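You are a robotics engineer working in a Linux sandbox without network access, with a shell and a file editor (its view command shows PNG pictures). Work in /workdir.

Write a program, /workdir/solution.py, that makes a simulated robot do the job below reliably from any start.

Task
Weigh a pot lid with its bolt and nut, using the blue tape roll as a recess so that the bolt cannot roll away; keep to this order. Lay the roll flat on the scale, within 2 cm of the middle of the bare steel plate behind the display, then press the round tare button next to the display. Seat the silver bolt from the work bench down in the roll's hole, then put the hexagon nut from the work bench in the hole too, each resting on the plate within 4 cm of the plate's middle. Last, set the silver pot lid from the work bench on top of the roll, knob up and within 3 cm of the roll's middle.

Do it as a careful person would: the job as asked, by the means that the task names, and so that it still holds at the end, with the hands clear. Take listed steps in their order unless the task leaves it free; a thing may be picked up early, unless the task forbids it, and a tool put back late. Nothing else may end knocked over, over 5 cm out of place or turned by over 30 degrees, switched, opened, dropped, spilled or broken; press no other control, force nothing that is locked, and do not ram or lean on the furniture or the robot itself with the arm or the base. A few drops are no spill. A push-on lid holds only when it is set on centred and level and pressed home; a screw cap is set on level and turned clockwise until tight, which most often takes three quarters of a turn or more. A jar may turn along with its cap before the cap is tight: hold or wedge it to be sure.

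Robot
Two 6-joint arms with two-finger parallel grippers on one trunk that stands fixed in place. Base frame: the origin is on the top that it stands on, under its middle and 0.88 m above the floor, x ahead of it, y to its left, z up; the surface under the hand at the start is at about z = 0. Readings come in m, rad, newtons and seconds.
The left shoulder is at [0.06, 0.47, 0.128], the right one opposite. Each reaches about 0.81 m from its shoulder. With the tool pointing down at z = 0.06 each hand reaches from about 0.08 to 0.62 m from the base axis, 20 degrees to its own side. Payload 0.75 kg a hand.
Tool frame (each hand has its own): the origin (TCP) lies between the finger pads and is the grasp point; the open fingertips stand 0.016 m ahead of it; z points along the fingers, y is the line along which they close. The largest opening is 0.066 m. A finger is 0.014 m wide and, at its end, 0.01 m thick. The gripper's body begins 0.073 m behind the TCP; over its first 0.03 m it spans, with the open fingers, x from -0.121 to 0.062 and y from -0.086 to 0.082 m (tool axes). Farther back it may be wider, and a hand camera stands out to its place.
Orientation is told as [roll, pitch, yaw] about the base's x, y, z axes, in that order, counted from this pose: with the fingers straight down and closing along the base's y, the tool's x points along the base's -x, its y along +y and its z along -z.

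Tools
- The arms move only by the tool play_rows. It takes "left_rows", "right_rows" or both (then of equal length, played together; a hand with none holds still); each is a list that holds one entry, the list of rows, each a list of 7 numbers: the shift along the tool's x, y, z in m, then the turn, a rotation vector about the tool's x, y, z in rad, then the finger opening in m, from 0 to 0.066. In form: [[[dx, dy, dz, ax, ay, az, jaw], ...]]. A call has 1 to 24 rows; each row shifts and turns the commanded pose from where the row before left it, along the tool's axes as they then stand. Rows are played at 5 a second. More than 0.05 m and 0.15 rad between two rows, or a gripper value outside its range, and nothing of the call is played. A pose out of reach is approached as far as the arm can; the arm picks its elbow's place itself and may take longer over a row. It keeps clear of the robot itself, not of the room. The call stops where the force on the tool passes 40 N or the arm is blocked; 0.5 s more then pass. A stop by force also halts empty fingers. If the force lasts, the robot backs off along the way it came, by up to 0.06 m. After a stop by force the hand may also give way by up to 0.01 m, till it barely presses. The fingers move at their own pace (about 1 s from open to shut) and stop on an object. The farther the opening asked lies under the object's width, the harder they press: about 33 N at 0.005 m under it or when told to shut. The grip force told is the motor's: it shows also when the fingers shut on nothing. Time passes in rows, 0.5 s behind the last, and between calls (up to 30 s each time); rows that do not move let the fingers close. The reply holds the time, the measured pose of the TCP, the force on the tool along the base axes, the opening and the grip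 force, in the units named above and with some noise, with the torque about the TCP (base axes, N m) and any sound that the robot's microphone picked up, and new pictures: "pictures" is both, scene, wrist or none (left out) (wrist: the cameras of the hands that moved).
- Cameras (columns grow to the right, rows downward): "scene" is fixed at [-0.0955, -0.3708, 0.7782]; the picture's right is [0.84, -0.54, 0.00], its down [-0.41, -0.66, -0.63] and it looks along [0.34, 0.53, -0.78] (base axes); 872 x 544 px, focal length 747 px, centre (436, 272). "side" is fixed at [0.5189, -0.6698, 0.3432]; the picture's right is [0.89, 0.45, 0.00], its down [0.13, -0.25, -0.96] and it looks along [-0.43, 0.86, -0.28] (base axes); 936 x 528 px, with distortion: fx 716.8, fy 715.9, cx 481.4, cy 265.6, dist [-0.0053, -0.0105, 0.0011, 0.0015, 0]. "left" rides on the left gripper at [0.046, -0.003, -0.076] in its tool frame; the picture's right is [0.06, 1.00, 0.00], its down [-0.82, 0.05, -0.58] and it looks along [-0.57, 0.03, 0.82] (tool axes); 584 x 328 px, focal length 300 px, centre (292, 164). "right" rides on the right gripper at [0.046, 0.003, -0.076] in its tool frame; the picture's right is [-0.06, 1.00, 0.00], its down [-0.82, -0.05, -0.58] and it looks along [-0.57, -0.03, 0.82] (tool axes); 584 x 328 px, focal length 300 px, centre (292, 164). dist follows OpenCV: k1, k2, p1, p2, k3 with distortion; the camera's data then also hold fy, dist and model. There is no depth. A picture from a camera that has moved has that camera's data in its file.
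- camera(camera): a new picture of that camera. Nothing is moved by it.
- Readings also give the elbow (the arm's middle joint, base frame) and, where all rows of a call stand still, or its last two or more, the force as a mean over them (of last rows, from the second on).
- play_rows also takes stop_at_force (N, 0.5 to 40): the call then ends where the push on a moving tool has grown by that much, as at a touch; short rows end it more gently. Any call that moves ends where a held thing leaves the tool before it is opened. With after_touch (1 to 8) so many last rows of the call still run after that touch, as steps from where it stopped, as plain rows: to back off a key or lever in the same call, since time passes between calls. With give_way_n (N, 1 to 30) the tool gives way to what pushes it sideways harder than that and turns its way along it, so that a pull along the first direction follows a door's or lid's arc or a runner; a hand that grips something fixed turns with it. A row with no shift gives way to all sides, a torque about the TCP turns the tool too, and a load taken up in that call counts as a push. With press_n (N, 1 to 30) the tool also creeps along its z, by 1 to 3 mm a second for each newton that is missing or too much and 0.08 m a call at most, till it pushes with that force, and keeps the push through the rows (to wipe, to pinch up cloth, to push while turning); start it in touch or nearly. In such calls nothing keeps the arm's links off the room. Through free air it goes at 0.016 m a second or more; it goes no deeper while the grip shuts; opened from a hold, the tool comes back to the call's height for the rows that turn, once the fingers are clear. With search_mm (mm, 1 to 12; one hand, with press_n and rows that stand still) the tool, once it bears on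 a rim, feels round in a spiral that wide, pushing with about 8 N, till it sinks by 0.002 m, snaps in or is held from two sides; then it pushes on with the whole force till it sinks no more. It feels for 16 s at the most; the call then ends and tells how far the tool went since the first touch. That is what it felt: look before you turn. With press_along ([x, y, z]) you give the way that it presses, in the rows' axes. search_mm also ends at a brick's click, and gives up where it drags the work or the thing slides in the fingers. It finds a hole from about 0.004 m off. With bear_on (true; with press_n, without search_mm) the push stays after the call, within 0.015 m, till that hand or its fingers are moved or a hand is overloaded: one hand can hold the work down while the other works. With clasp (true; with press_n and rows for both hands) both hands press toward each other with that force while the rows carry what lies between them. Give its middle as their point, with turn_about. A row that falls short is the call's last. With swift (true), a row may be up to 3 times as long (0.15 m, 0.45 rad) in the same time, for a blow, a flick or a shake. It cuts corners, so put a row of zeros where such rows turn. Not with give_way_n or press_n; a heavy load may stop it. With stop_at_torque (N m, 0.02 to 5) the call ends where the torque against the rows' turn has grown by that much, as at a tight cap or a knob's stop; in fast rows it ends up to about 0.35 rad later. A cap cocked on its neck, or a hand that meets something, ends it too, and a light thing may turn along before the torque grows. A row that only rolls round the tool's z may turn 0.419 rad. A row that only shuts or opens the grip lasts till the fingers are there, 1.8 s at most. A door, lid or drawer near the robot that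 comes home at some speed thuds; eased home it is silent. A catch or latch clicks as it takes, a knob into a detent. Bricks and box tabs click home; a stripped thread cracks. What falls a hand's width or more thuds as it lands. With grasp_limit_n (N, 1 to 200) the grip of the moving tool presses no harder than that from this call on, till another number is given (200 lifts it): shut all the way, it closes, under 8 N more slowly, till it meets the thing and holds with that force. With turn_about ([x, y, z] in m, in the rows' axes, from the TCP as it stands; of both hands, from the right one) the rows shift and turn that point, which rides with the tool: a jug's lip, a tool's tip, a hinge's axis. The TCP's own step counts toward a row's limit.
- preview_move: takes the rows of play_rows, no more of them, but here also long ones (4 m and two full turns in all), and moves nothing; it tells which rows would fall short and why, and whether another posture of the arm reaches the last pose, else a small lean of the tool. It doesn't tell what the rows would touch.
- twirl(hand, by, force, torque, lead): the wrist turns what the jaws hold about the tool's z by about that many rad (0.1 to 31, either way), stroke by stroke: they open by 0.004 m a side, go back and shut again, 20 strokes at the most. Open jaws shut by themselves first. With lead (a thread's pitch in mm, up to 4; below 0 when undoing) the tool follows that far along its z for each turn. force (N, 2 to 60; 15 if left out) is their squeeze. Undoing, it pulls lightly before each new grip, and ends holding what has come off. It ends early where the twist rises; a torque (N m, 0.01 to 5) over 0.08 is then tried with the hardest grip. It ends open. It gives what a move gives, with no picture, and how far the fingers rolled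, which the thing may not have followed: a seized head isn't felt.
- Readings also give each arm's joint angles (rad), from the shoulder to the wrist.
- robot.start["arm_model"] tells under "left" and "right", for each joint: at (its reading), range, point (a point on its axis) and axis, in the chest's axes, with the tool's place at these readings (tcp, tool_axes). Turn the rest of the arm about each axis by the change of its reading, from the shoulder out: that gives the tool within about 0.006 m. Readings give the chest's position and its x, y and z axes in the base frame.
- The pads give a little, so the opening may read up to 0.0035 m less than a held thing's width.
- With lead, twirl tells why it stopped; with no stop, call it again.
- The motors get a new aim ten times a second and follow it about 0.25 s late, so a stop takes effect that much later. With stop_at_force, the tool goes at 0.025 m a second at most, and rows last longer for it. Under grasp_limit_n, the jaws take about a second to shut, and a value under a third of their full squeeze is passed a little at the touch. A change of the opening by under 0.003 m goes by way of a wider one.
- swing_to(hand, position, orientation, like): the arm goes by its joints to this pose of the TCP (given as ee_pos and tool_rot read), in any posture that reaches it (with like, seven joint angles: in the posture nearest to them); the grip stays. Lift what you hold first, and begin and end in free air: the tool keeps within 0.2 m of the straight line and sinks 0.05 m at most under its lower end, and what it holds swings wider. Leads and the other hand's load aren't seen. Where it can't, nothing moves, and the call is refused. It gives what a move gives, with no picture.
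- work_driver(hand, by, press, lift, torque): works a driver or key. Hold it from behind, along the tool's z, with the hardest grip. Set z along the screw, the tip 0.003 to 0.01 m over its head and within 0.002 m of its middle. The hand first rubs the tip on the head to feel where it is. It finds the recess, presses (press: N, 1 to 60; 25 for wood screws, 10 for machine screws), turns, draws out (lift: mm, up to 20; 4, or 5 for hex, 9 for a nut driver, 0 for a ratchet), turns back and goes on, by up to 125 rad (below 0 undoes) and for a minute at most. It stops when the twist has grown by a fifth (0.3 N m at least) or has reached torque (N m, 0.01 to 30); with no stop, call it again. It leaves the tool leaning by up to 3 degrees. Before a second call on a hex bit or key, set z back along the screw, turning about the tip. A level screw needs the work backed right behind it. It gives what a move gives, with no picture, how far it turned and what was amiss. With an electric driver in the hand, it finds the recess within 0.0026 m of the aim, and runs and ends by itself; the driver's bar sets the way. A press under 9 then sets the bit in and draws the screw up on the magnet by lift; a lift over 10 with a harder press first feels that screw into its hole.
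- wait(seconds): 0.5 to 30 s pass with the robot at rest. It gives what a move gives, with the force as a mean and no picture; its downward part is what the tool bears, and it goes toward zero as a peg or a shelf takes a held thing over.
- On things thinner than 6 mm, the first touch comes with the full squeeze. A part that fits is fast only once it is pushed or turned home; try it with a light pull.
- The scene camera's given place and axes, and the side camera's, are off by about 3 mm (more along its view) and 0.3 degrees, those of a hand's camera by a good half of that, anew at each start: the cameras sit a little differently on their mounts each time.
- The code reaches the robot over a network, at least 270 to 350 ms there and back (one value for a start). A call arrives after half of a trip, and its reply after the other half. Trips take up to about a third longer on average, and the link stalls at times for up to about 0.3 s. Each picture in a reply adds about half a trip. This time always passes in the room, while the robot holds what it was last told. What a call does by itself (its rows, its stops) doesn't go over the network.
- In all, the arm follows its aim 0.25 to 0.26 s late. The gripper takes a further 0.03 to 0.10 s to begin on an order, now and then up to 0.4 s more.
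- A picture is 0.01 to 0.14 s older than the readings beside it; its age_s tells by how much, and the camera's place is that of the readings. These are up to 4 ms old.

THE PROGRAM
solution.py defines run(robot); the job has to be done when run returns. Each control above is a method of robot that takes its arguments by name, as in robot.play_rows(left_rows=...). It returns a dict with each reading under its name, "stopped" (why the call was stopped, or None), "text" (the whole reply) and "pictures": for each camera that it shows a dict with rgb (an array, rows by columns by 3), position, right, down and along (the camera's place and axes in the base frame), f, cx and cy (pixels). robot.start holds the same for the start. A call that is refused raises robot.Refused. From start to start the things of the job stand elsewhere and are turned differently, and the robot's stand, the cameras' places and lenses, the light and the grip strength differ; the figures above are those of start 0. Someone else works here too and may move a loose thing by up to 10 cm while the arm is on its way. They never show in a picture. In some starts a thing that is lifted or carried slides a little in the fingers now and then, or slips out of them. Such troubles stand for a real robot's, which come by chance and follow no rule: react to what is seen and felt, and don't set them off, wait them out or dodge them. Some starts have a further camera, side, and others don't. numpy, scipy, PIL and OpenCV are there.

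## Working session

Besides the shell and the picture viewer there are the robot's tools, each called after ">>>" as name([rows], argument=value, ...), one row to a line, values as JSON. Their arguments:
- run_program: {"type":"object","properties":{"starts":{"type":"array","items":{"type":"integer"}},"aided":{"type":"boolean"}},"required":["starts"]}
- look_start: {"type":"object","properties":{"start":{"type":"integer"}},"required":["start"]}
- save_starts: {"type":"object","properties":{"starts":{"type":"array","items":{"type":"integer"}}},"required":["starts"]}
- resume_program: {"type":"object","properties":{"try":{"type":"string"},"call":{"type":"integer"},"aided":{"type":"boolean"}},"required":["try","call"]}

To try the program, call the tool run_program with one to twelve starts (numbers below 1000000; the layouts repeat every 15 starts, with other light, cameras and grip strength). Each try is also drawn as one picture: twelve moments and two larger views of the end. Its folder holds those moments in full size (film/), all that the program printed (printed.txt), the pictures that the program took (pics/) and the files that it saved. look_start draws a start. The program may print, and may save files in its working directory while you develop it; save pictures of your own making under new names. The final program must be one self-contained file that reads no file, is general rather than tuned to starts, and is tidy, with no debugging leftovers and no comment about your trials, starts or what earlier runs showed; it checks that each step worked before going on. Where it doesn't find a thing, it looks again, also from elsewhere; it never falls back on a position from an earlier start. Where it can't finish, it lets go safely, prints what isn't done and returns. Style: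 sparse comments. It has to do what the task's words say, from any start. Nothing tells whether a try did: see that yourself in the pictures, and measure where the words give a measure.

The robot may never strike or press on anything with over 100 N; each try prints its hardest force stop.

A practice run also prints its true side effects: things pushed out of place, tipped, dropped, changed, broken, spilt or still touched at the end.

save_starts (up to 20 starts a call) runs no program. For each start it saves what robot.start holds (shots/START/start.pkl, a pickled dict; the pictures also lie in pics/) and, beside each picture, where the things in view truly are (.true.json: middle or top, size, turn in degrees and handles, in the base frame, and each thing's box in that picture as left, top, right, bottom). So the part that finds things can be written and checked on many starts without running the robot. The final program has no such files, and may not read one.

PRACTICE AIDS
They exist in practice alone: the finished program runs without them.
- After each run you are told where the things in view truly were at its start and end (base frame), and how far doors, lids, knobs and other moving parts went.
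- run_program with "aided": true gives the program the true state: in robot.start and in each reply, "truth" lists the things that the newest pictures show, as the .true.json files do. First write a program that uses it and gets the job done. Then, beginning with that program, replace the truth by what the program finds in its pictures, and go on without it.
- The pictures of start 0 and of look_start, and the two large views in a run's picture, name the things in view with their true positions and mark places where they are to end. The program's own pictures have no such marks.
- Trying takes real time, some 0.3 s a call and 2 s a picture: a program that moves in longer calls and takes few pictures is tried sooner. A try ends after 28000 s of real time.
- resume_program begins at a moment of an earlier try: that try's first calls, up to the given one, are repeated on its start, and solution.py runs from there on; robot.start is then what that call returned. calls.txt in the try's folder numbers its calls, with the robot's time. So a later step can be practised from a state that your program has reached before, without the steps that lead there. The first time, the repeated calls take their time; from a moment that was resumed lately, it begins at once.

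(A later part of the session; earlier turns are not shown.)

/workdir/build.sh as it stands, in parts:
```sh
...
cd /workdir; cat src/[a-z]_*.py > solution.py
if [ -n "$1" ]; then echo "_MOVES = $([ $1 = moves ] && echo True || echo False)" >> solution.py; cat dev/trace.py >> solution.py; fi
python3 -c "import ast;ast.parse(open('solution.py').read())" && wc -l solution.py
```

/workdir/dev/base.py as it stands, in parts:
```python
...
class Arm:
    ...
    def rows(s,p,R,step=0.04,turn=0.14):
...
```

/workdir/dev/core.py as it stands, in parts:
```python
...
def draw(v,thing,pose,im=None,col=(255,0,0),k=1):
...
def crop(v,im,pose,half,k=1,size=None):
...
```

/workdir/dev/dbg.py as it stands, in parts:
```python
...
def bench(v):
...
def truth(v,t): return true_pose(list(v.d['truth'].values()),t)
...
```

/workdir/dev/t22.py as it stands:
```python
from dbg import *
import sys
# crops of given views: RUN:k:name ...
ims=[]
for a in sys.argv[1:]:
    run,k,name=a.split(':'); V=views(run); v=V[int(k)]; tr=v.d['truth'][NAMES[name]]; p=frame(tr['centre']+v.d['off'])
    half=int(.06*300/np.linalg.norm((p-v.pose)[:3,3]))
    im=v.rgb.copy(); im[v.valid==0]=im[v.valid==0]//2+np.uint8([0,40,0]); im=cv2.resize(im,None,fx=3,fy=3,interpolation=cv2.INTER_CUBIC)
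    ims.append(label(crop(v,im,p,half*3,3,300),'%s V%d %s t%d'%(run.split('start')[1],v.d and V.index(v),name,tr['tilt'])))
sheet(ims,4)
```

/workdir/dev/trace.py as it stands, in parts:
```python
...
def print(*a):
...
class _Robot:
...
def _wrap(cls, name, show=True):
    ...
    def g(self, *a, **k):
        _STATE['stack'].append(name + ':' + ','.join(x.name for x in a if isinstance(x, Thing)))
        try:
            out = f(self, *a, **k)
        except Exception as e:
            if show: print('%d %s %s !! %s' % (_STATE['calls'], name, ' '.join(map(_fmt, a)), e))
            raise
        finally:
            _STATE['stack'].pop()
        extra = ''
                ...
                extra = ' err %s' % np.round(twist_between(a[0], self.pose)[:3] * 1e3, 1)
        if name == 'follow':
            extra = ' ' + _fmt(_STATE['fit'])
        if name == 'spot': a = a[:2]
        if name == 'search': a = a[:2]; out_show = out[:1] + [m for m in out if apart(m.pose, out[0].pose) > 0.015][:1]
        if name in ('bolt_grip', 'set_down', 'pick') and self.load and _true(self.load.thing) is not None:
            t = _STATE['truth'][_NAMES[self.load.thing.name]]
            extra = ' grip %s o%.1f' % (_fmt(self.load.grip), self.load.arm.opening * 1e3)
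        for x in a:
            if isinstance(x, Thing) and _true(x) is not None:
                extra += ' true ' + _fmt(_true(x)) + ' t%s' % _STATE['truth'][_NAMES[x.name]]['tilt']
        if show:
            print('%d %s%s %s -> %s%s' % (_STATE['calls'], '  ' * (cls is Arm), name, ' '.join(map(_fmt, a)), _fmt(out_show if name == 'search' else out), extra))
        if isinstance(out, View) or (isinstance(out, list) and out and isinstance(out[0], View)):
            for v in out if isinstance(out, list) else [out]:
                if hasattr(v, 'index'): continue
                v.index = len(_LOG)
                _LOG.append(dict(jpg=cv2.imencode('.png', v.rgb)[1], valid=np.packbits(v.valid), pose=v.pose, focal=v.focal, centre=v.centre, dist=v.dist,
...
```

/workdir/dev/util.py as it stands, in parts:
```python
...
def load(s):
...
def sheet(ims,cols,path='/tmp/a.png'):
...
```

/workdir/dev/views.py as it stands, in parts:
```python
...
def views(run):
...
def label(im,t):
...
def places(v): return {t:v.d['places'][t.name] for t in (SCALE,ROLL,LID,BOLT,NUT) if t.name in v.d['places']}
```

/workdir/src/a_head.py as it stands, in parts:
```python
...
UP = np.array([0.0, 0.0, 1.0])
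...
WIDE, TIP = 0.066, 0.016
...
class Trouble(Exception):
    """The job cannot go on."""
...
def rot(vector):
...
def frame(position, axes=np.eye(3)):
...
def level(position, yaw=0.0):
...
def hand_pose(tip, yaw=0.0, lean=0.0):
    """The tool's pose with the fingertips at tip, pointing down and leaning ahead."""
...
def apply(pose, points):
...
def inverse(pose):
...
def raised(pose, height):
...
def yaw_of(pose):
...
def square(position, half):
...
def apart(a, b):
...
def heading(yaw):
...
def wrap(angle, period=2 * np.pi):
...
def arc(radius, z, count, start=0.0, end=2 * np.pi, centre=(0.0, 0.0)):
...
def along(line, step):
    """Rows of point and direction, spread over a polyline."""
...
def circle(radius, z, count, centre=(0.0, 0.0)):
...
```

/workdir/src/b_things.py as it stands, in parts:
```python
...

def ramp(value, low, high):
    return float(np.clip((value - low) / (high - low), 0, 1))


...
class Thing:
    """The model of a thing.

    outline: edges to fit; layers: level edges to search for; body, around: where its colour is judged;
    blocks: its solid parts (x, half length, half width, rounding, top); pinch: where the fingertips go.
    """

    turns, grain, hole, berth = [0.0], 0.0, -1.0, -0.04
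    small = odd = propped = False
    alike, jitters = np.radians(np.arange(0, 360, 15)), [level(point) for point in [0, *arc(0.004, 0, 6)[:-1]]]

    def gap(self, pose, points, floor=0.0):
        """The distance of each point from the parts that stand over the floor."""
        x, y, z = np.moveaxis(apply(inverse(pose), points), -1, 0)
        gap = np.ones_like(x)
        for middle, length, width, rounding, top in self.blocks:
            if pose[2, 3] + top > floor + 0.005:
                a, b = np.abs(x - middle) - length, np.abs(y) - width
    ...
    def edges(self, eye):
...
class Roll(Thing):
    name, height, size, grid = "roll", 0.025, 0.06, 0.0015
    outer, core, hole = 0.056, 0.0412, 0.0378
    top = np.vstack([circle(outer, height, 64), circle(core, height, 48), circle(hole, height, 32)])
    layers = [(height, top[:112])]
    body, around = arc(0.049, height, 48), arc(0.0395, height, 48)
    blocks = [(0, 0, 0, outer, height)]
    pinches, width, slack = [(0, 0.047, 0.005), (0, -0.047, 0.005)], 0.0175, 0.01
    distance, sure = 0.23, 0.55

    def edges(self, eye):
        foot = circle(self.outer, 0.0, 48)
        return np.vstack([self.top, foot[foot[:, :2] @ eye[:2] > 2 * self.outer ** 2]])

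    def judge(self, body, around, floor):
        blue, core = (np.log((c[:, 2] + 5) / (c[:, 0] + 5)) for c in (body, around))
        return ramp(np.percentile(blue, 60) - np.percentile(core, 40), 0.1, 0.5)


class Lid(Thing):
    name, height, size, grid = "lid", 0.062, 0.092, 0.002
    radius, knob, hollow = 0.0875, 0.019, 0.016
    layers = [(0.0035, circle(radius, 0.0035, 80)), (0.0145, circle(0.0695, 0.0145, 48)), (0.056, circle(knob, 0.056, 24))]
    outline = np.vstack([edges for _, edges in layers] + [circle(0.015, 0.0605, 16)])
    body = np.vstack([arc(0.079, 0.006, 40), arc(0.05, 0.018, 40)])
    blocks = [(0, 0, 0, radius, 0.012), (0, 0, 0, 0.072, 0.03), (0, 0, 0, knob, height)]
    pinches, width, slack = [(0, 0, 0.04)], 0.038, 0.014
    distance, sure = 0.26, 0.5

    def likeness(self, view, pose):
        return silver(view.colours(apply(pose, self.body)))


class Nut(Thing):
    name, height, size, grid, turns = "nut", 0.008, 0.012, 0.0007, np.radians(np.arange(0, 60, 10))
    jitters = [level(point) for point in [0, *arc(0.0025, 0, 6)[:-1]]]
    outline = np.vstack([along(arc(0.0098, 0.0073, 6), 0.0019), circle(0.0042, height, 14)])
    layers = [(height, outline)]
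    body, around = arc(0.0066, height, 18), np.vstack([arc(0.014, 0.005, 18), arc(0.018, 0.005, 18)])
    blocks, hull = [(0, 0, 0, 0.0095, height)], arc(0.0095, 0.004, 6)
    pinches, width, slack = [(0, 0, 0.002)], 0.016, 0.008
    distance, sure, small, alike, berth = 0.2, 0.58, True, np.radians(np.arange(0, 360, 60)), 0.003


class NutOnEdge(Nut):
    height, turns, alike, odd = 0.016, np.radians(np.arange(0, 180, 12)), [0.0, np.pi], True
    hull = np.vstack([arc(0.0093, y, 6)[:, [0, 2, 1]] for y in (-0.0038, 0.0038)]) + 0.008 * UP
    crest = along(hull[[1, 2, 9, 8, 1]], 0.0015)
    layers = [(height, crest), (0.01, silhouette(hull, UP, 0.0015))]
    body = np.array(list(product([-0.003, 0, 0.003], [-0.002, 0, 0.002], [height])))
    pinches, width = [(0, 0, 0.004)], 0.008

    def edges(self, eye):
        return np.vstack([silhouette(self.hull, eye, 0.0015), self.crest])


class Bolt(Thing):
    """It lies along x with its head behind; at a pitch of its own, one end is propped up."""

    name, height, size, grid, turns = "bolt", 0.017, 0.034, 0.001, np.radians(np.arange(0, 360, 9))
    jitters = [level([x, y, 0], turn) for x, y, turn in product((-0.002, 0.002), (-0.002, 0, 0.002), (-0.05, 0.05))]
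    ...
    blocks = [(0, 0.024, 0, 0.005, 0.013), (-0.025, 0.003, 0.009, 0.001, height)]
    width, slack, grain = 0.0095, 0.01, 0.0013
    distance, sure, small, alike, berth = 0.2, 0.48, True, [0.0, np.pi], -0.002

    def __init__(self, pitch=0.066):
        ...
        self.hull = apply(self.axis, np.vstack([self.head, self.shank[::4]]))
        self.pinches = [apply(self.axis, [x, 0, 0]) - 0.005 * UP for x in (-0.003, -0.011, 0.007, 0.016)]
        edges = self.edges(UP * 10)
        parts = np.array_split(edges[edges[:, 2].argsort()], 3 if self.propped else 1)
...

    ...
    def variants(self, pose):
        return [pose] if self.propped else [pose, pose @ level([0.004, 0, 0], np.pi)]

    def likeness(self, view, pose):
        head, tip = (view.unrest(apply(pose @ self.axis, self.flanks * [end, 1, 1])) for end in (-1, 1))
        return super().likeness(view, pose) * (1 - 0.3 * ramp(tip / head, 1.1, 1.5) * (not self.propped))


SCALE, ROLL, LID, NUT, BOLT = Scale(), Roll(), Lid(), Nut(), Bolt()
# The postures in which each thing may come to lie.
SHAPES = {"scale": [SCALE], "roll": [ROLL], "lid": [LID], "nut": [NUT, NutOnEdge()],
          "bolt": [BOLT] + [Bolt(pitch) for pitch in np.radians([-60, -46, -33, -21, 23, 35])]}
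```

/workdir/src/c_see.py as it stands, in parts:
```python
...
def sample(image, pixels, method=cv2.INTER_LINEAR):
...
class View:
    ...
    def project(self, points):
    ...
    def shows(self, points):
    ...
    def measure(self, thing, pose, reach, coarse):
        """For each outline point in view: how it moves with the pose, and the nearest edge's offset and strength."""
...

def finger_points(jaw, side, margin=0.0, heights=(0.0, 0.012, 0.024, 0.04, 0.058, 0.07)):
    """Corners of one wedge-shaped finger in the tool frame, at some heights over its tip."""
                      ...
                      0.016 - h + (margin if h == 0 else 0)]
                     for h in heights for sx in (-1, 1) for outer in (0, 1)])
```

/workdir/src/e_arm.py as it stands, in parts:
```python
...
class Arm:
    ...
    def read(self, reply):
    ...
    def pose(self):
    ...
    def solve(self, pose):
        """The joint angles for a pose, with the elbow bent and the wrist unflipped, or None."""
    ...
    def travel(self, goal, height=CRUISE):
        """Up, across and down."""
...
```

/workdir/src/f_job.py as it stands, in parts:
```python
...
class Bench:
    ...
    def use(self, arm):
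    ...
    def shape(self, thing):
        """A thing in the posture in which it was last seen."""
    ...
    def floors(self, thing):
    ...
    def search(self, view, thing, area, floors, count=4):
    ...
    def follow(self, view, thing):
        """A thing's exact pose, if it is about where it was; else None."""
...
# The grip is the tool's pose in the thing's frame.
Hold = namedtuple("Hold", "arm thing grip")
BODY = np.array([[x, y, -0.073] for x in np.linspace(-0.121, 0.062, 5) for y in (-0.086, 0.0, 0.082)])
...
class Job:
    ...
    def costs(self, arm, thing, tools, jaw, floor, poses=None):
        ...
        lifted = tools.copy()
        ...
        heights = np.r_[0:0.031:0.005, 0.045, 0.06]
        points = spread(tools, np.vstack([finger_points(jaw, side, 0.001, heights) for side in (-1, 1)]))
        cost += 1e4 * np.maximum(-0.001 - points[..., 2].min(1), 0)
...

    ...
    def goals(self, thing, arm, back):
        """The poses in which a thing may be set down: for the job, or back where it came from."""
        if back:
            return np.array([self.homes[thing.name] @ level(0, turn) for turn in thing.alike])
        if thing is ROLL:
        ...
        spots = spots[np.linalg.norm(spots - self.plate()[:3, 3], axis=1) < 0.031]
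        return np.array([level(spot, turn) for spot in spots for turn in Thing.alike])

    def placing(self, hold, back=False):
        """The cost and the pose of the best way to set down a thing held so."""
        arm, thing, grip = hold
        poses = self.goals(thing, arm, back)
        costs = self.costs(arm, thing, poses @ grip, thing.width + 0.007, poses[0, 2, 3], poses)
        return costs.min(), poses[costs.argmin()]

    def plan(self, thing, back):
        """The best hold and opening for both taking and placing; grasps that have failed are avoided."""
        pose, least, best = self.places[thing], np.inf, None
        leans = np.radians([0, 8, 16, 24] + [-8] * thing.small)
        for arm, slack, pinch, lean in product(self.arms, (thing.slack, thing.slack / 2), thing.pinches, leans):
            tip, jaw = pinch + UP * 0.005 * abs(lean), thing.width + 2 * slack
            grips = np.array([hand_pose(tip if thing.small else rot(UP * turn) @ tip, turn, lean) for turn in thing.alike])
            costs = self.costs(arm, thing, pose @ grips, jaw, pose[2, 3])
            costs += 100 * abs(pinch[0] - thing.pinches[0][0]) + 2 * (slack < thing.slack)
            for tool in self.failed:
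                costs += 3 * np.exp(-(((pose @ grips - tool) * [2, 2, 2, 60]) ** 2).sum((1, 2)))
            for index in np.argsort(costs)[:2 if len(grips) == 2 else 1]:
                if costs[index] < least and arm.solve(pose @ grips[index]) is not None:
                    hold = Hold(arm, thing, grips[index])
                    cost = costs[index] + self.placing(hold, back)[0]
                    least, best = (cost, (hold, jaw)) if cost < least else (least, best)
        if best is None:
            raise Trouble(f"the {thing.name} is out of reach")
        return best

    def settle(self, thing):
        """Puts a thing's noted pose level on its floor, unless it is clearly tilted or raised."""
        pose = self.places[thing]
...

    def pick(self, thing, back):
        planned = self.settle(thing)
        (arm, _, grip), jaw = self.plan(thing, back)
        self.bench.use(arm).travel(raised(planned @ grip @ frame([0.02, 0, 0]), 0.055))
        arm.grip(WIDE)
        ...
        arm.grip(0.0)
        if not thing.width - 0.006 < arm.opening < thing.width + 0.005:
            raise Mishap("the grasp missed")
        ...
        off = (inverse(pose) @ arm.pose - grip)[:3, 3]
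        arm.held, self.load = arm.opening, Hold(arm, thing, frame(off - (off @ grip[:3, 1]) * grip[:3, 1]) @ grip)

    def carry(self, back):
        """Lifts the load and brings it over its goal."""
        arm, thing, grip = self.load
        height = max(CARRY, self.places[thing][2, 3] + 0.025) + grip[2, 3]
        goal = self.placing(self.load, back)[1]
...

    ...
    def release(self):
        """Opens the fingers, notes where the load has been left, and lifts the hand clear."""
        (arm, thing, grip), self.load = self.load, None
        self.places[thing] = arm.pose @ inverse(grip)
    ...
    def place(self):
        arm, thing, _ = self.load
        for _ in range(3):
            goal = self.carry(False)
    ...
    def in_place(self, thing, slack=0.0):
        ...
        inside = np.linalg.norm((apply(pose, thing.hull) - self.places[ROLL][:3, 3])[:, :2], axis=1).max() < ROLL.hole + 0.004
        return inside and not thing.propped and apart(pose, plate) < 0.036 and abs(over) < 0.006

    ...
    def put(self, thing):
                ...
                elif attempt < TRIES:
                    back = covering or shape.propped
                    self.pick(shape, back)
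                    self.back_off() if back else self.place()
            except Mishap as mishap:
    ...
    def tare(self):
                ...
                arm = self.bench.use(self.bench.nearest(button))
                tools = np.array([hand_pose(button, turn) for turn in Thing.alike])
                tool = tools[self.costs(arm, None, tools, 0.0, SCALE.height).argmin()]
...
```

View /tmp/a.png

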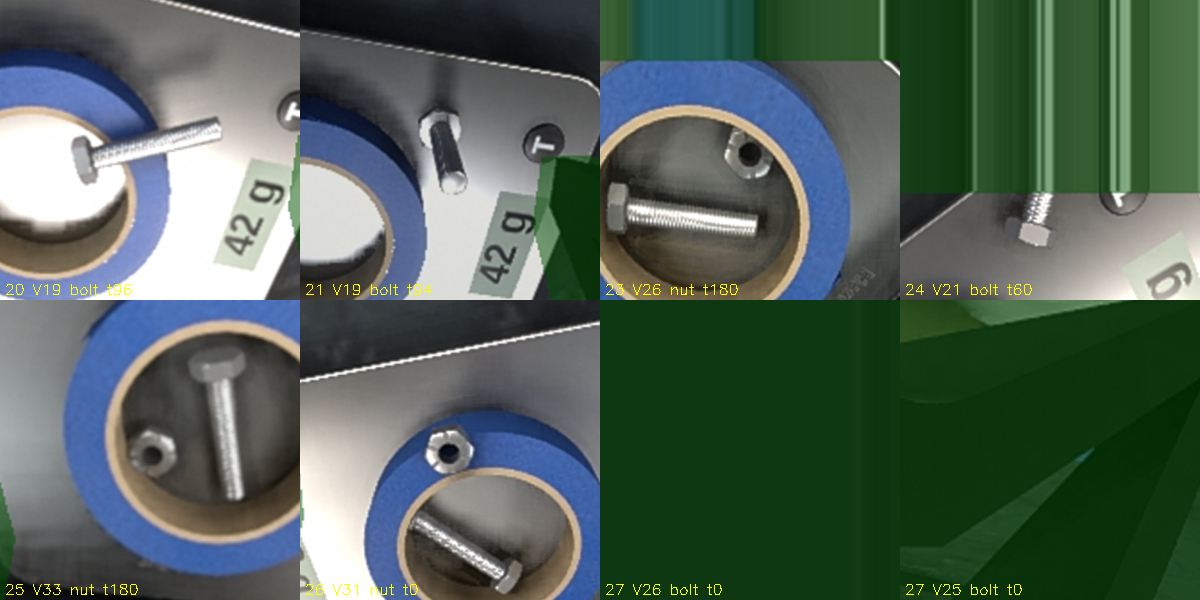

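```bash
cd /workdir/dev
cat > t23.py <<'E'
from dbg import *
import sys
# collect matches (true and false) of small things in stored hand views
part=int(sys.argv[1]); out=[]
runs=[r for r in sorted(os.path.basename(p) for p in glob.glob('/workdir/runs/01[123]_start*')) if r not in('011_start5','011_start7','011_start13')]
for run in runs[part::2]:
    V=views(run); last=None
    v5=[v for v in V if 'scale' in v.d['places'] and 'roll' in v.d['places']][0]
    off=(places(v5)[SCALE]-truth(v5,SCALE))[:3,3]*[1,1,0]
    for k,v in enumerate(V):
        tag=v.d['tag']
        if not v.d['hand'] or 'learn' in tag or 'place' in tag or not ('put:bolt' in tag or 'put:nut' in tag or k%3==0): continue
        if last is not None and np.abs(last-v.pose).max()<.004: continue
        last=v.pose
        b=bench(v)
        if ROLL not in b.places: continue
        tr=v.d['truth']; b.places[ROLL]=level(tr['masking tape']['centre']+off-[0,0,.0125]); b.follow(v,ROLL)
        ray=v.pose[:3,:3]@[0,-.15,1]; c=v.pose[:3,3]+ray*(0.018-v.pose[2,3])/ray[2]
        for base in (BOLT,NUT):
            b.seated=[BOLT] if base is NUT and 'put:nut' in tag else []
            if base is NUT and not b.seated and apart(b.places[ROLL],frame(tr['bolt']['centre']))<.03: continue
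            for j,sh in enumerate(SHAPES[base.name]):
                if sh.propped and (k+j)%4: continue
                for m in b.search(v,sh,square(c,.12),b.floors(sh)):
                    if m.merit>.3: out.append(dict(run=run,k=k,name=base.name,j=j,pose=m.pose,merit=m.merit,err=apart(m.pose,frame(tr[base.name]['centre']+off)),places=dict((t.name,p) for t,p in b.places.items()),z=tr[base.name]['centre'][2]))
    print(run,len(out),flush=True); pickle.dump(out,open('/tmp/fp%d.pkl'%part,'wb'))
E
(OMP_NUM_THREADS=1 python3 t23.py 0 > /tmp/fp0.txt 2>&1 &); OMP_NUM_THREADS=1 timeout 570 python3 t23.py 1 > /tmp/fp1.txt 2>&1 ; cat /tmp/fp0.txt /tmp/fp1.txt
```

```text
011_start10 40
011_start12 77
011_start6 187
011_start9 230
011_start11 58
011_start14 102
011_start8 148
012_start13 294
```

```bash
cd /workdir; python3 - <<'E'
def sub(path, a, b):
    s=open(path).read(); assert s.count(a)==1,(path,a,s.count(a))
    open(path,'w').write(s.replace(a,b))
def between(path,a,b,new):
    s=open(path).read(); i=s.index(a); j=s.index(b,i); open(path,'w').write(s[:i]+new+s[j:])
t='src/b_things.py'
sub(t,'''def ramp(value, low, high):''','''# Where the fingertips go, the hand's turn, the thing's width there, and how awkward it is.
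Pinch = namedtuple("Pinch", "tip turn width cost", defaults=[0.0])
ROUND = np.radians(np.arange(0, 360, 15))


def ramp(value, low, high):''')
sub(t,'''    blocks: its solid parts (x, half length, half width, rounding, top); pinch: where the fingertips go.
''','''    blocks: its solid parts (x, half length, half width, rounding, top); alike: turns that make no difference.
''')
sub(t,'''    alike, jitters = np.radians(np.arange(0, 360, 15)), [level''','''    alike, topple, jitters = ROUND, np.eye(4), [level''')
sub(t,'''    pinches, width, slack = [(0, 0.047, 0.005), (0, -0.047, 0.005)], 0.0175, 0.01
''','''    pinches, slack = [Pinch(0.047 * heading(turn) + 0.005 * UP, turn + np.pi / 2, 0.0175) for turn in ROUND], 0.01
''')
sub(t,'''    pinches, width, slack = [(0, 0, 0.04)], 0.038, 0.014
''','''    pinches, slack = [Pinch(0.04 * UP, turn, 0.038) for turn in ROUND[:12]], 0.014
''')
sub(t,'''    pinches, width, slack = [(0, 0, 0.002)], 0.016, 0.008
''','''    pinches, slack = [Pinch(0.002 * UP, turn, 0.016, 8 * abs(wrap(turn, np.pi / 3))) for turn in ROUND[:12]], 0.008
''')
sub(t,'''    pinches, width = [(0, 0, 0.004)], 0.008
''','''    pinches = [Pinch(0.004 * UP, 0.0, 0.008)]
''')
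sub(t,"    width, slack, grain = 0.0095, 0.01, 0.0013\n","    slack, grain = 0.01, 0.0013\n")
sub(t,'''        self.pinches = [apply(self.axis, [x, 0, 0]) - 0.005 * UP for x in (-0.003, -0.011, 0.007, 0.016)]
''','''        self.pinches = [Pinch(apply(self.axis, [x, 0, 0]) - 0.005 * UP, 0.0, 0.0095, 100 * abs(x + 0.003))
                        for x in (-0.003, -0.011, 0.007, 0.016)]
        self.pinches += [] if self.odd else [Pinch(0.002 * UP, np.pi / 2, 0.057, 1.0)]
''')
sub(t,'''SCALE, ROLL, LID, NUT, BOLT = ''','''class BoltOnHead(Bolt):
    height, turns, alike, topple = 0.056, Nut.turns, ROUND, frame(0.005 * UP, rot([0, 0.55, 0]))
    jitters, berth = Nut.jitters, 0.005

    def __init__(self):
        super().__init__(-np.pi / 2)
        self.propped, self.around = False, Nut.around
        self.layers = [(0.005, along(arc(0.0096, 0.005, 6), 0.0019)), (self.height, circle(0.0042, self.height, 14))]
        self.pinches = [Pinch(0.036 * UP, turn, 0.0095) for turn in ROUND[:12]]


SCALE, ROLL, LID, NUT, BOLT = ''')
sub(t,'"bolt": [BOLT] + [Bolt(pitch) for pitch in np.radians([-60, -46, -33, -21, 23, 35])]}','"bolt": [BOLT, *(Bolt(pitch) for pitch in np.radians([-60, -46, -33, -21, 23, 35])), BoltOnHead()]}')
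sub(t,"return [pose] if self.propped else","return [pose] if self.odd else")
sub(t,"* (not self.propped))","* (not self.odd))")
c='src/c_see.py'
between(c,'def finger_points(','\n\n# ----' if False else 'for h in heights for sx','''def finger_points(jaw, side, margin, heights=(0.0, 0.012, 0.024, 0.04, 0.058, 0.07), end=(0.0, 0.0)):
    """Corners of one wedge-shaped finger in the tool frame at some heights over its tip; end is its least size."""
    return np.array([[sx * (max(0.0052 + 0.37 * min(h, 0.064), end[0] / 2) + margin),
                      side * (jaw / 2 + (max(0.0015 + 0.38 * h, end[1]) + margin if outer else -margin)),
                      TIP - h + (margin if h == 0 else 0)]
                     ''')
f='src/f_job.py'
sub(f,'Hold = namedtuple("Hold", "arm thing grip")','Hold = namedtuple("Hold", "arm thing grip width")')
sub(f,"finger_points(jaw, side, 0.001, heights) for side in (-1, 1)]))","finger_points(jaw, side, 0.001, heights, (0.014, 0.01)) for side in (-1, 1)] + [BODY]))")
sub(f,"self.homes[thing.name] @ level(0, turn) for turn","self.homes[thing.name] @ level(0, turn) @ thing.topple for turn")
sub(f,"for spot in spots for turn in Thing.alike]","for spot in spots for turn in ROUND]")
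sub(f,"hand_pose(button, turn) for turn in Thing.alike]","hand_pose(button, turn) for turn in ROUND]")
sub(f,'''        arm, thing, grip = hold
        poses = self.goals(thing, arm, back)
        costs = self.costs(arm, thing, poses @ grip, thing.width + 0.007, poses[0, 2, 3], poses)''','''        arm, thing, grip, width = hold
        poses = self.goals(thing, arm, back)
        costs = self.costs(arm, thing, poses @ grip, width + 0.007, poses[0, 2, 3], poses)''')
between(f,'    def plan(self, thing, back):','    def settle(self, thing):','''    def plan(self, thing, back):
        """The best hold and opening for both taking and placing, and whether to go by way of the thing's old place."""
        pose, options, least, best = self.places[thing], [], np.inf, None
        stances = list(product((0, np.pi), np.radians([0, 8, 16, 24] + [-8, -16] * thing.small)))
        for arm, pinch, share in product(self.arms, thing.pinches, (1, 0.5)):
            jaw = min(pinch.width + 2 * share * thing.slack, WIDE)
            grips = np.array([hand_pose(pinch.tip + UP * 0.005 * abs(lean), pinch.turn + flip, lean) for flip, lean in stances])
            costs = self.costs(arm, thing, pose @ grips, jaw, pose[2, 3]) + pinch.cost + 4 * (1 - share)
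            for tool in self.failed:
                costs += 3 * np.exp(-(((pose @ grips - tool) * [2, 2, 2, 60]) ** 2).sum((1, 2)))
            options += [(cost, Hold(arm, thing, grip, pinch.width), jaw) for cost, grip in zip(costs, grips)]
        astray = thing.small and apart(pose, self.homes.get(thing.name, pose)) > 0.04
        for cost, hold, jaw in sorted(options, key=lambda option: option[0]):
            if cost < least and hold.arm.solve(pose @ hold.grip) is not None:
                for detour in {back, back or astray}:
                    total = cost + self.placing(hold, detour)[0] + 5 * detour
                    least, best = (total, (hold, jaw, detour)) if total < least else (least, best)
        if best is None:
            raise Trouble(f"the {thing.name} is out of reach")
        return best

''')
between(f,'    def pick(self, thing, back):','        self.bench.use(arm).travel(raised(planned','''    def pick(self, hold, jaw):
        arm, thing, grip, width = hold
        planned = self.places[thing]
''')
sub(f,"if not thing.width - 0.006 < arm.opening < thing.width + 0.005:","if not width - 0.006 < arm.opening < width + 0.005:")
sub(f,"Hold(arm, thing, frame(off - (off @ grip[:3, 1]) * grip[:3, 1]) @ grip)","hold._replace(grip=frame(off - (off @ grip[:3, 1]) * grip[:3, 1]) @ grip)")
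sub(f,"        pose, options, least, best = self.places[thing], [], np.inf, None","        pose, options, least, best = self.settle(thing), [], np.inf, None")
sub(f,'''        arm, thing, grip = self.load
        height''','''        arm, thing, grip, _ = self.load
        height''')
sub(f,'''        arm, thing, grip = self.load
        borne''','''        arm, thing, grip, _ = self.load
        borne''')
sub(f,"(arm, thing, grip), self.load = self.load, None","(arm, thing, grip, _), self.load = self.load, None")
sub(f,"        arm, thing, _ = self.load\n","        arm, thing = self.load[:2]\n")
sub(f,'''                    back = covering or shape.propped
                    self.pick(shape, back)
''','''                    hold, jaw, back = self.plan(shape, covering or thing is BOLT and shape.odd)
                    self.pick(hold, jaw)
''')
sub(f,"return inside and not thing.propped and apart","return inside and (thing is BOLT or thing.name == NUT.name) and apart")
d='dev/trace.py'
sub(d,"    arm, thing, grip = self.load\n","    arm, thing, grip, _ = self.load\n")
sub(d,"        for x in a:\n            if isinstance(x, Thing) and","        for x in a + tuple(h.thing for h in a if isinstance(h, Hold)):\n            if isinstance(x, Thing) and")
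sub(d,"for x in a if isinstance(x, Thing)))","for x in a + tuple(h.thing for h in a if isinstance(h, Hold)) if isinstance(x, Thing)))")
E
sed -n '/^def finger_points/,$p' src/c_see.py; cat /tmp/fp0.txt /tmp/fp1.txt; pgrep -fa t23
```

```text
def finger_points(jaw, side, margin, heights=(0.0, 0.012, 0.024, 0.04, 0.058, 0.07), end=(0.0, 0.0)):
    """Corners of one wedge-shaped finger in the tool frame at some heights over its tip; end is its least size."""
    return np.array([[sx * (max(0.0052 + 0.37 * min(h, 0.064), end[0] / 2) + margin),
                      side * (jaw / 2 + (max(0.0015 + 0.38 * h, end[1]) + margin if outer else -margin)),
                      TIP - h + (margin if h == 0 else 0)]
                     for h in heights for sx in (-1, 1) for outer in (0, 1)])

011_start10 40
011_start12 77
011_start6 187
011_start9 230
012_start16 404
011_start11 58
011_start14 102
011_start8 148
012_start13 294
```

```bash
cd /workdir/dev; sed -i "s/for run in runs\[part::2\]:/for run in (runs[part::2] if len(sys.argv)<3 else sys.argv[2:]):/" t23.py; (OMP_NUM_THREADS=1 python3 t23.py 3 013_start27 013_start24 013_start25 013_start21 > /tmp/fp3.txt 2>&1 &) ; cat > t24.py <<'E'
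from dbg import *
import sys
D=[d for f in glob.glob('/tmp/fp?.pkl') for d in pickle.load(open(f,'rb'))]
name=sys.argv[1]; VV={}
F=sorted([d for d in D if d['name']==name and d['err']>.02],key=lambda d:-d['merit'])
print(len(F),len([d for d in D if d['name']==name]))
ims=[]; seen=[]
for d in F:
    if any(s['run']==d['run'] and s['k']==d['k'] and apart(s['pose'],d['pose'])<.02 for s in seen): continue
    seen.append(d)
    if d['run'] not in VV: VV[d['run']]=views(d['run'])
    v=VV[d['run']][d['k']]; sh=SHAPES[name][d['j']]
    im=draw(v,sh,d['pose'],None,(255,0,0),3); half=int((.05 if name=='bolt' else .025)*300/np.linalg.norm((d['pose']-v.pose)[:3,3]))
    ims.append(label(crop(v,im,d['pose'],half*3,3,200),'%s V%d s%d z%d %.2f'%(d['run'][2:].replace('start',''),d['k'],d['j'],d['pose'][2,3]*1e3,d['merit'])))
    if len(ims)==24: break
sheet(ims,6)
E
sleep 420; python3 t24.py bolt; cat /tmp/fp3.txt /tmp/fp0.txt
```

```text
334 580
013_start27 72
013_start24 127
013_start25 246
013_start21 273
011_start10 40
011_start12 77
011_start6 187
011_start9 230
012_start16 404
012_start7 510
013_start21 531
013_start23 606
013_start25 709
```

View /tmp/a.png

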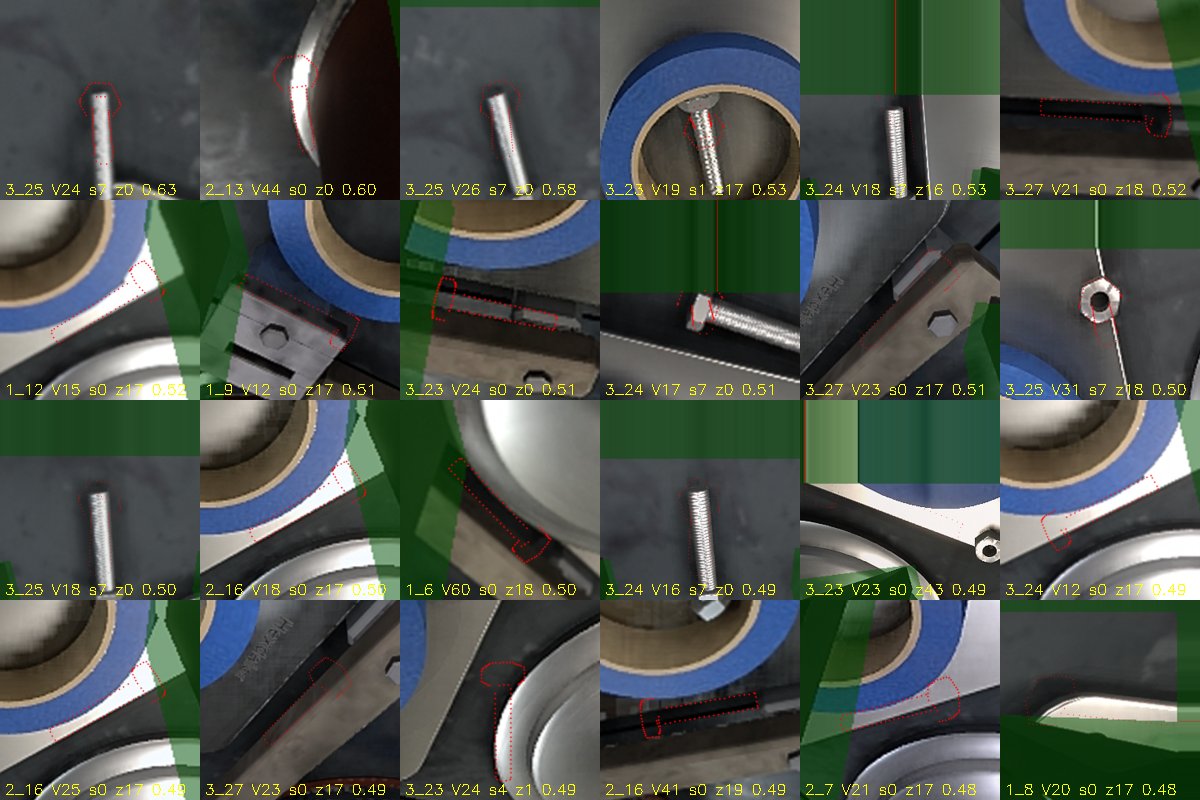

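```bash
cd /workdir/dev; pkill -f t23.py; cat > t25.py <<'E'
from dbg import *
import sys
D=[d for f in sorted(glob.glob('/tmp/fp?.pkl')) for d in pickle.load(open(f,'rb')) if d['name']=='bolt']
VV={}; rows=[]
def feats(v,sh,pose):
    coarse=max(1.0, round(2*sh.grain*v.focal[0]/np.linalg.norm((pose-v.pose)[:3,3]))/2)
    e=sh.edges(apply(inverse(pose),v.pose[:3,3])); shown=v.shows(apply(pose,e[:,:3]))
    r=v.measure(sh,pose,2,coarse)
    if r is None: return None
    _,off,st,seen=r; g=st*np.exp(-(off/1.3)**2); loc=apply(inverse(sh.axis),e[shown,:3]); way=e[shown,3:]@sh.axis[:3,:3]
    head=loc[:,0]<-.0205; tip=(~head)&(np.abs(way[:,0])<.7); side=~head&~tip
    m=lambda k: g[k].mean() if k.sum() else 0
    P=pose@sh.axis
    xs=np.linspace(-.016,.024,41); ys=np.linspace(-.003,.003,7)
    pts=apply(P,np.array([[x,y,.002] for x in xs for y in ys])); grey=sample(v.rgb,v.project(pts)[None])[0].astype(float).mean(1).reshape(41,7)
    stripe=np.median(grey.max(1)); 
    out=[np.median(sample(v.rgb,v.project(apply(P,np.array([[x,y,0] for x in xs])))[None])[0].astype(float).mean(1)) for y in(-.009,.009)]
    tex=np.abs(np.diff(grey,axis=0)).mean()/(grey.mean()+10)
    cont=[]
    for y in (-.0037,.0037):
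        c=[]
        for xr in (np.linspace(.033,.045,7),np.linspace(-.045,-.033,7)):
            a=lambda dy: sample(v.rgb,v.project(apply(P,np.array([[x,y+dy,0] for x in xr])))[None])[0].astype(float).mean(1)
            c.append(abs(np.mean(a(.002)-a(-.002))))
        a=lambda dy: sample(v.rgb,v.project(apply(P,np.array([[x,y+dy,0] for x in xs])))[None])[0].astype(float).mean(1)
        cont.append(min(c)/(abs(np.mean(a(.002)-a(-.002)))+5))
    return dict(head=m(head),tip=m(tip),side=m(side),all=g.mean(),stripe=stripe,rel=stripe/(max(out)+5),tex=tex,cont=max(cont),seen=seen)
for d in D:
    if d['run'] not in VV: VV[d['run']]=views(d['run'])
    v=VV[d['run']][d['k']]; sh=SHAPES['bolt'][d['j']]; f=feats(v,sh,d['pose'])
    if f is None: continue
    c=apply(d['pose']@sh.axis,[0,0,0]); ok=d['err']<.008 and abs(c[2]-d['z'])<.007
    tr=v.d['truth']['bolt']
    if ok: ok = abs(wrap(yaw_of(d['pose'])-np.radians(tr['yaw']),np.pi))<.25 and d['j']!=7
    rows.append(dict(d,ok=ok,bad=d['err']>.02,**f))
pickle.dump(rows,open('/tmp/feat.pkl','wb'))
for lab,sel in(('true level',[r for r in rows if r['ok'] and r['j']==0]),('true odd',[r for r in rows if r['ok'] and r['j']]),('false>.42',[r for r in rows if r['bad'] and r['merit']>.42 and r['j']!=7]),('false7',[r for r in rows if r['merit']>.42 and r['j']==7])):
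    print(lab,len(sel))
    for k in 'merit head tip side stripe rel tex cont'.split(): print('  %-7s'%k,np.round(np.percentile([r[k] for r in sel],[0,3,10,25,50,75,90,97,100]),2))
E
python3 t25.py
```

```text
true level 114
  merit   [0.38 0.52 0.57 0.63 0.72 0.78 0.81 0.85 0.88]
  head    [0.34 0.44 0.5  0.56 0.67 0.75 0.82 0.88 0.91]
  tip     [0.   0.   0.   0.51 0.8  0.92 0.97 0.98 0.99]
  side    [0.57 0.65 0.72 0.8  0.9  0.94 0.98 0.99 0.99]
  stripe  [  0.   199.04 209.63 220.08 231.33 241.75 247.67 248.87 254.67]
  rel     [0.   0.89 1.11 1.51 3.41 4.07 4.54 5.89 7.52]
  tex     [0.02 0.02 0.03 0.05 0.1  0.17 0.23 0.26 0.32]
  cont    [0.   0.   0.   0.01 0.01 0.05 0.1  0.2  1.45]
true odd 24
  merit   [0.31 0.32 0.33 0.39 0.49 0.55 0.57 0.58 0.58]
  head    [0.32 0.33 0.36 0.47 0.59 0.69 0.84 0.87 0.87]
  tip     [0.15 0.18 0.21 0.26 0.61 0.79 0.93 0.98 0.98]
  side    [0.58 0.63 0.69 0.78 0.82 0.89 0.93 0.96 0.97]
  stripe  [210.   210.   211.97 215.25 228.17 235.33 244.67 247.67 247.67]
  rel     [0.83 0.83 0.85 1.4  2.32 3.71 4.6  5.35 5.61]
  tex     [0.03 0.03 0.04 0.06 0.12 0.18 0.37 0.41 0.42]
  cont    [0.01 0.01 0.02 0.02 0.05 0.1  0.48 1.39 1.97]
false>.42 69
  merit   [0.42 0.42 0.43 0.43 0.45 0.48 0.5  0.52 0.6 ]
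  head    [0.16 0.21 0.23 0.28 0.35 0.41 0.49 0.54 0.6 ]
  tip     [0.   0.   0.   0.09 0.19 0.39 0.48 0.73 0.99]
  side    [0.46 0.49 0.53 0.64 0.74 0.82 0.89 0.93 0.99]
  stripe  [ 16.    21.67  46.6   77.33 144.   243.33 255.   255.   255.  ]
  rel     [0.2  0.22 0.37 0.56 1.08 1.97 2.27 2.76 3.84]
  tex     [0.01 0.01 0.01 0.02 0.03 0.04 0.05 0.07 0.12]
  cont    [0.   0.02 0.05 0.09 0.38 0.53 0.68 0.76 1.17]
false7 19
  merit   [0.42 0.42 0.43 0.45 0.5  0.53 0.56 0.6  0.63]
  head    [0.15 0.22 0.33 0.39 0.46 0.53 0.58 0.73 0.83]
  tip     [0.04 0.05 0.11 0.16 0.19 0.4  0.53 0.58 0.58]
  side    [0.33 0.38 0.47 0.53 0.62 0.66 0.76 0.78 0.78]
  stripe  [ 30.33  44.55 110.27 168.5  221.   235.   246.   249.48 252.  ]
  rel     [0.3  0.33 0.81 1.07 3.55 4.05 6.4  7.27 7.99]
  tex     [0.01 0.02 0.02 0.03 0.05 0.1  0.15 0.18 0.18]
  cont    [0.03 0.04 0.15 0.22 0.28 0.61 1.64 4.23 5.26]
```

```bash
cd /workdir/dev; python3 - <<'E'
s=open('t25.py').read()
s=s.replace("cont.append(min(c)/","cmax.append(max(c)/(abs(np.mean(a(.002)-a(-.002)))+5)); csum.append(np.array(c+[abs(np.mean(a(.002)-a(-.002)))])); cont.append(min(c)/").replace("    cont=[]\n","    cont=[]; cmax=[]; csum=[]\n").replace("cont=max(cont),","cont=max(cont),cmax=max(cmax),ctot=np.sum(csum,0)[:2].sum()/(np.sum(csum,0)[2]+10),ctip=np.sum(csum,0)[0]/(np.sum(csum,0)[2]+10),srel=stripe/np.percentile(v.rgb.mean(2),99.9),")
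s=s.replace("'merit head tip side stripe rel tex cont'","'srel cmax ctot ctip'")
open('t25.py','w').write(s)
E
python3 t25.py; cat > t26.py <<'E'
from dbg import *
R=pickle.load(open('/tmp/feat.pkl','rb'))
T=[r for r in R if r['ok'] and r['j']==0 and r['seen']>.7]; O=[r for r in R if r['ok'] and r['j']]; F=[r for r in R if r['bad'] and r['j']!=7]; U=[r for r in R if r['j']==7 and not r['run'].endswith('start21')]
best={}
for r in O: best[r['run'],r['k']]=max(best.get((r['run'],r['k']),r),r,key=lambda r:r['merit'])
O=list(best.values())
fs={'now':lambda r:1,
'head':lambda r:min(1,(r['head']/r['all']))**.7,
'headramp':lambda r:.6+.4*ramp(r['head'],.25,.5),
'stripe':lambda r:.5+.5*ramp(r['srel'],.3,.7),
'ctot':lambda r:1-.35*ramp(r['ctot'],.35,.8),
'all':lambda r:(.6+.4*ramp(r['head'],.25,.5))*(.5+.5*ramp(r['srel'],.3,.7))*(1-.35*ramp(r['ctot'],.35,.8)),
's+c':lambda r:(.5+.5*ramp(r['srel'],.3,.7))*(1-.35*ramp(r['ctot'],.35,.8)),
's+h':lambda r:(.6+.4*ramp(r['head'],.25,.5))*(.5+.5*ramp(r['srel'],.3,.7)),
}
for n,f in fs.items():
    g=lambda S:np.sort([r['merit']*f(r) for r in S])
    print('%-9s true'%n,g(T)[:6].round(2),'odd',g(O)[:10].round(2),'false',g(F)[::-1][[0,1,2,3,5,10,20]].round(2),'up',g(U)[::-1][:4].round(2))
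E
python3 t26.py
```

```text
true level 114
  srel    [0.   0.82 0.85 0.9  0.92 0.96 0.99 1.02 1.04]
  cmax    [0.01 0.02 0.02 0.04 0.06 0.18 0.39 0.75 1.7 ]
  ctot    [0.01 0.02 0.02 0.03 0.07 0.16 0.25 0.39 0.91]
  ctip    [0.   0.   0.   0.01 0.02 0.06 0.13 0.17 0.64]
true odd 24
  srel    [0.83 0.83 0.84 0.88 0.91 0.96 1.   1.   1.  ]
  cmax    [0.01 0.01 0.05 0.1  0.24 0.48 1.8  5.19 7.4 ]
  ctot    [0.02 0.02 0.06 0.13 0.23 0.44 0.77 1.69 2.13]
  ctip    [0.   0.   0.01 0.05 0.1  0.29 0.44 0.83 1.37]
false>.42 69
  srel    [0.07 0.09 0.19 0.31 0.61 0.97 1.   1.   1.  ]
  cmax    [0.11 0.17 0.41 0.74 0.94 1.36 2.29 5.12 5.69]
  ctot    [0.11 0.14 0.29 0.52 0.96 1.3  1.6  2.9  3.99]
  ctip    [0.   0.02 0.08 0.24 0.47 0.78 1.19 1.63 2.92]
false7 19
  srel    [0.12 0.19 0.44 0.69 0.92 0.99 1.   1.03 1.05]
  cmax    [0.26 0.31 0.41 0.7  1.28 2.13 3.52 6.76 6.97]
  ctot    [0.18 0.21 0.41 0.83 1.19 1.68 2.08 5.3  8.8 ]
  ctip    [0.01 0.05 0.09 0.25 0.38 0.85 1.43 2.74 3.71]
now       true [0.47 0.52 0.53 0.53 0.54 0.54] odd [0.31 0.32 0.34 0.35 0.39 0.4  0.43 0.45 0.46 0.48] false [0.6  0.53 0.52 0.52 0.51 0.49 0.48] up [0.63 0.58 0.54 0.53]
head      true [0.36 0.45 0.48 0.48 0.49 0.5 ] odd [0.28 0.3  0.3  0.31 0.31 0.32 0.34 0.39 0.42 0.44] false [0.44 0.44 0.43 0.43 0.42 0.41 0.39] up [0.55 0.52 0.5  0.49]
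headramp  true [0.35 0.52 0.53 0.53 0.54 0.54] odd [0.31 0.32 0.33 0.34 0.35 0.39 0.39 0.4  0.46 0.48] false [0.49 0.48 0.48 0.46 0.45 0.43 0.4 ] up [0.59 0.58 0.52 0.5 ]
stripe    true [0.47 0.52 0.53 0.53 0.54 0.54] odd [0.31 0.32 0.34 0.35 0.39 0.4  0.43 0.45 0.46 0.48] false [0.6  0.53 0.52 0.5  0.49 0.48 0.45] up [0.63 0.58 0.54 0.53]
ctot      true [0.42 0.47 0.5  0.53 0.53 0.54] odd [0.28 0.31 0.32 0.34 0.34 0.35 0.35 0.39 0.42 0.45] false [0.52 0.51 0.49 0.49 0.48 0.43 0.4 ] up [0.58 0.47 0.46 0.41]
all       true [0.35 0.42 0.5  0.53 0.53 0.54] odd [0.26 0.31 0.32 0.33 0.34 0.34 0.35 0.35 0.39 0.42] false [0.48 0.46 0.4  0.38 0.37 0.34 0.31] up [0.58 0.38 0.35 0.34]
s+c       true [0.42 0.47 0.5  0.53 0.53 0.54] odd [0.28 0.31 0.32 0.34 0.34 0.35 0.35 0.39 0.42 0.45] false [0.52 0.49 0.48 0.48 0.46 0.41 0.35] up [0.58 0.47 0.41 0.39]
s+h       true [0.35 0.52 0.53 0.53 0.54 0.54] odd [0.31 0.32 0.33 0.34 0.35 0.39 0.39 0.4  0.46 0.48] false [0.48 0.46 0.45 0.45 0.41 0.37 0.36] up [0.59 0.58 0.52 0.5 ]
```

```bash
cd /workdir/dev; python3 t24.py nut; python3 - <<'E'
from dbg import *
D=[d for f in glob.glob('/tmp/fp?.pkl') for d in pickle.load(open(f,'rb')) if d['name']=='nut']
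best={}
for d in D:
    if d['err']<.006: best[d['run'],d['k']]=max(best.get((d['run'],d['k']),d),d,key=lambda r:r['merit'])
print(sorted((round(float(d['merit']),2),d['run'][2:],d['k'],d['j']) for d in best.values())[:30],len(best))
E
```

```text
583 696
[(0.41, '2_start13', 51, 0), (0.41, '2_start16', 41, 0), (0.42, '2_start16', 40, 0), (0.48, '2_start16', 52, 1), (0.51, '2_start16', 42, 1), (0.51, '2_start16', 53, 1), (0.53, '3_start23', 26, 0), (0.57, '3_start25', 33, 0), (0.59, '3_start23', 25, 0), (0.61, '2_start13', 39, 1), (0.62, '1_start10', 28, 0), (0.62, '1_start12', 28, 0), (0.62, '2_start13', 41, 1), (0.63, '2_start16', 48, 1), (0.65, '1_start6', 55, 0), (0.67, '3_start23', 23, 0), (0.68, '2_start16', 38, 0), (0.68, '3_start23', 24, 0), (0.71, '3_start25', 32, 0), (0.72, '1_start10', 24, 0), (0.72, '1_start9', 28, 0), (0.72, '2_start13', 40, 1), (0.73, '2_start16', 39, 0), (0.76, '1_start11', 34, 0), (0.79, '3_start25', 29, 0), (0.8, '3_start23', 22, 0), (0.81, '1_start12', 24, 0), (0.81, '1_start14', 28, 0), (0.81, '1_start6', 53, 0), (0.83, '1_start6', 51, 0)] 52
```

View /tmp/a.png

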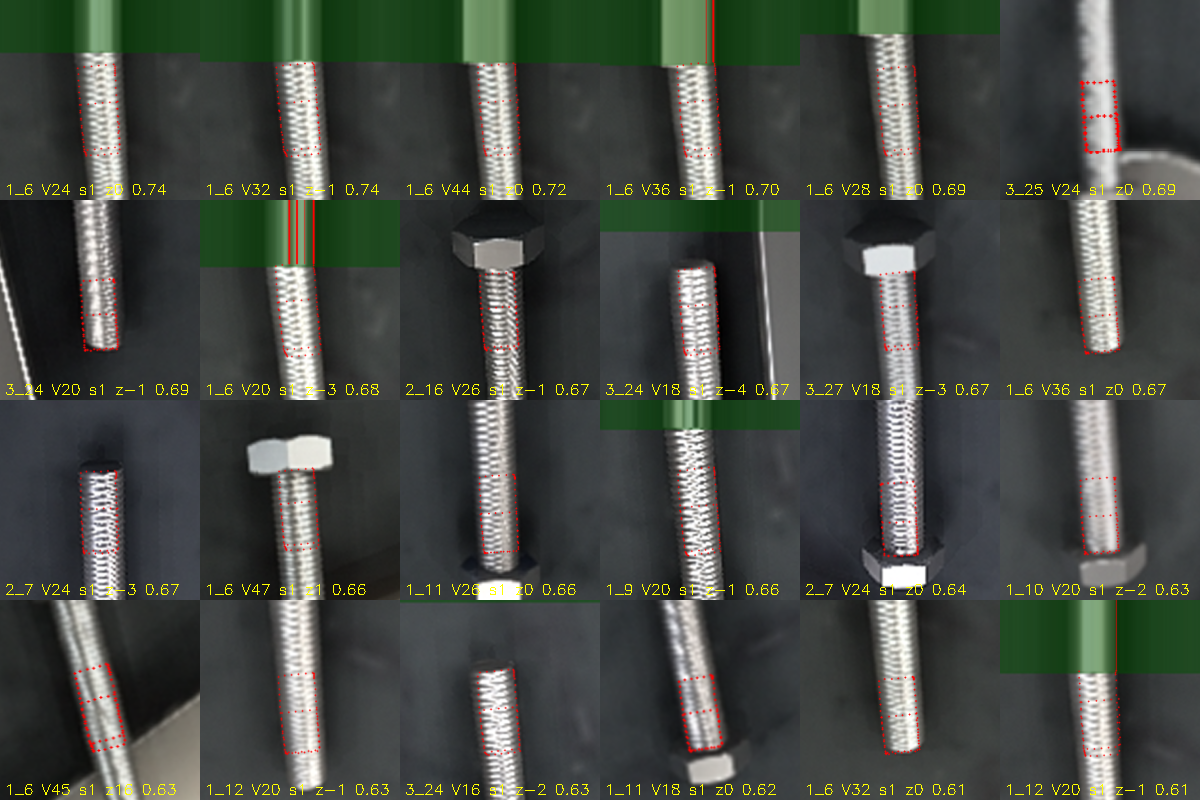

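```bash
cd /workdir/dev; python3 - <<'E'
s=open('t24.py').read()
s=s.replace("    im=draw(","    if name=='nut' and apart(d['pose'],frame(v.d['truth']['bolt']['centre']))<.04 and 'put:nut' not in v.d['tag']: continue\n    im=draw(")
open('t24.py','w').write(s)
E
python3 t24.py nut
```

```text
583 696
```

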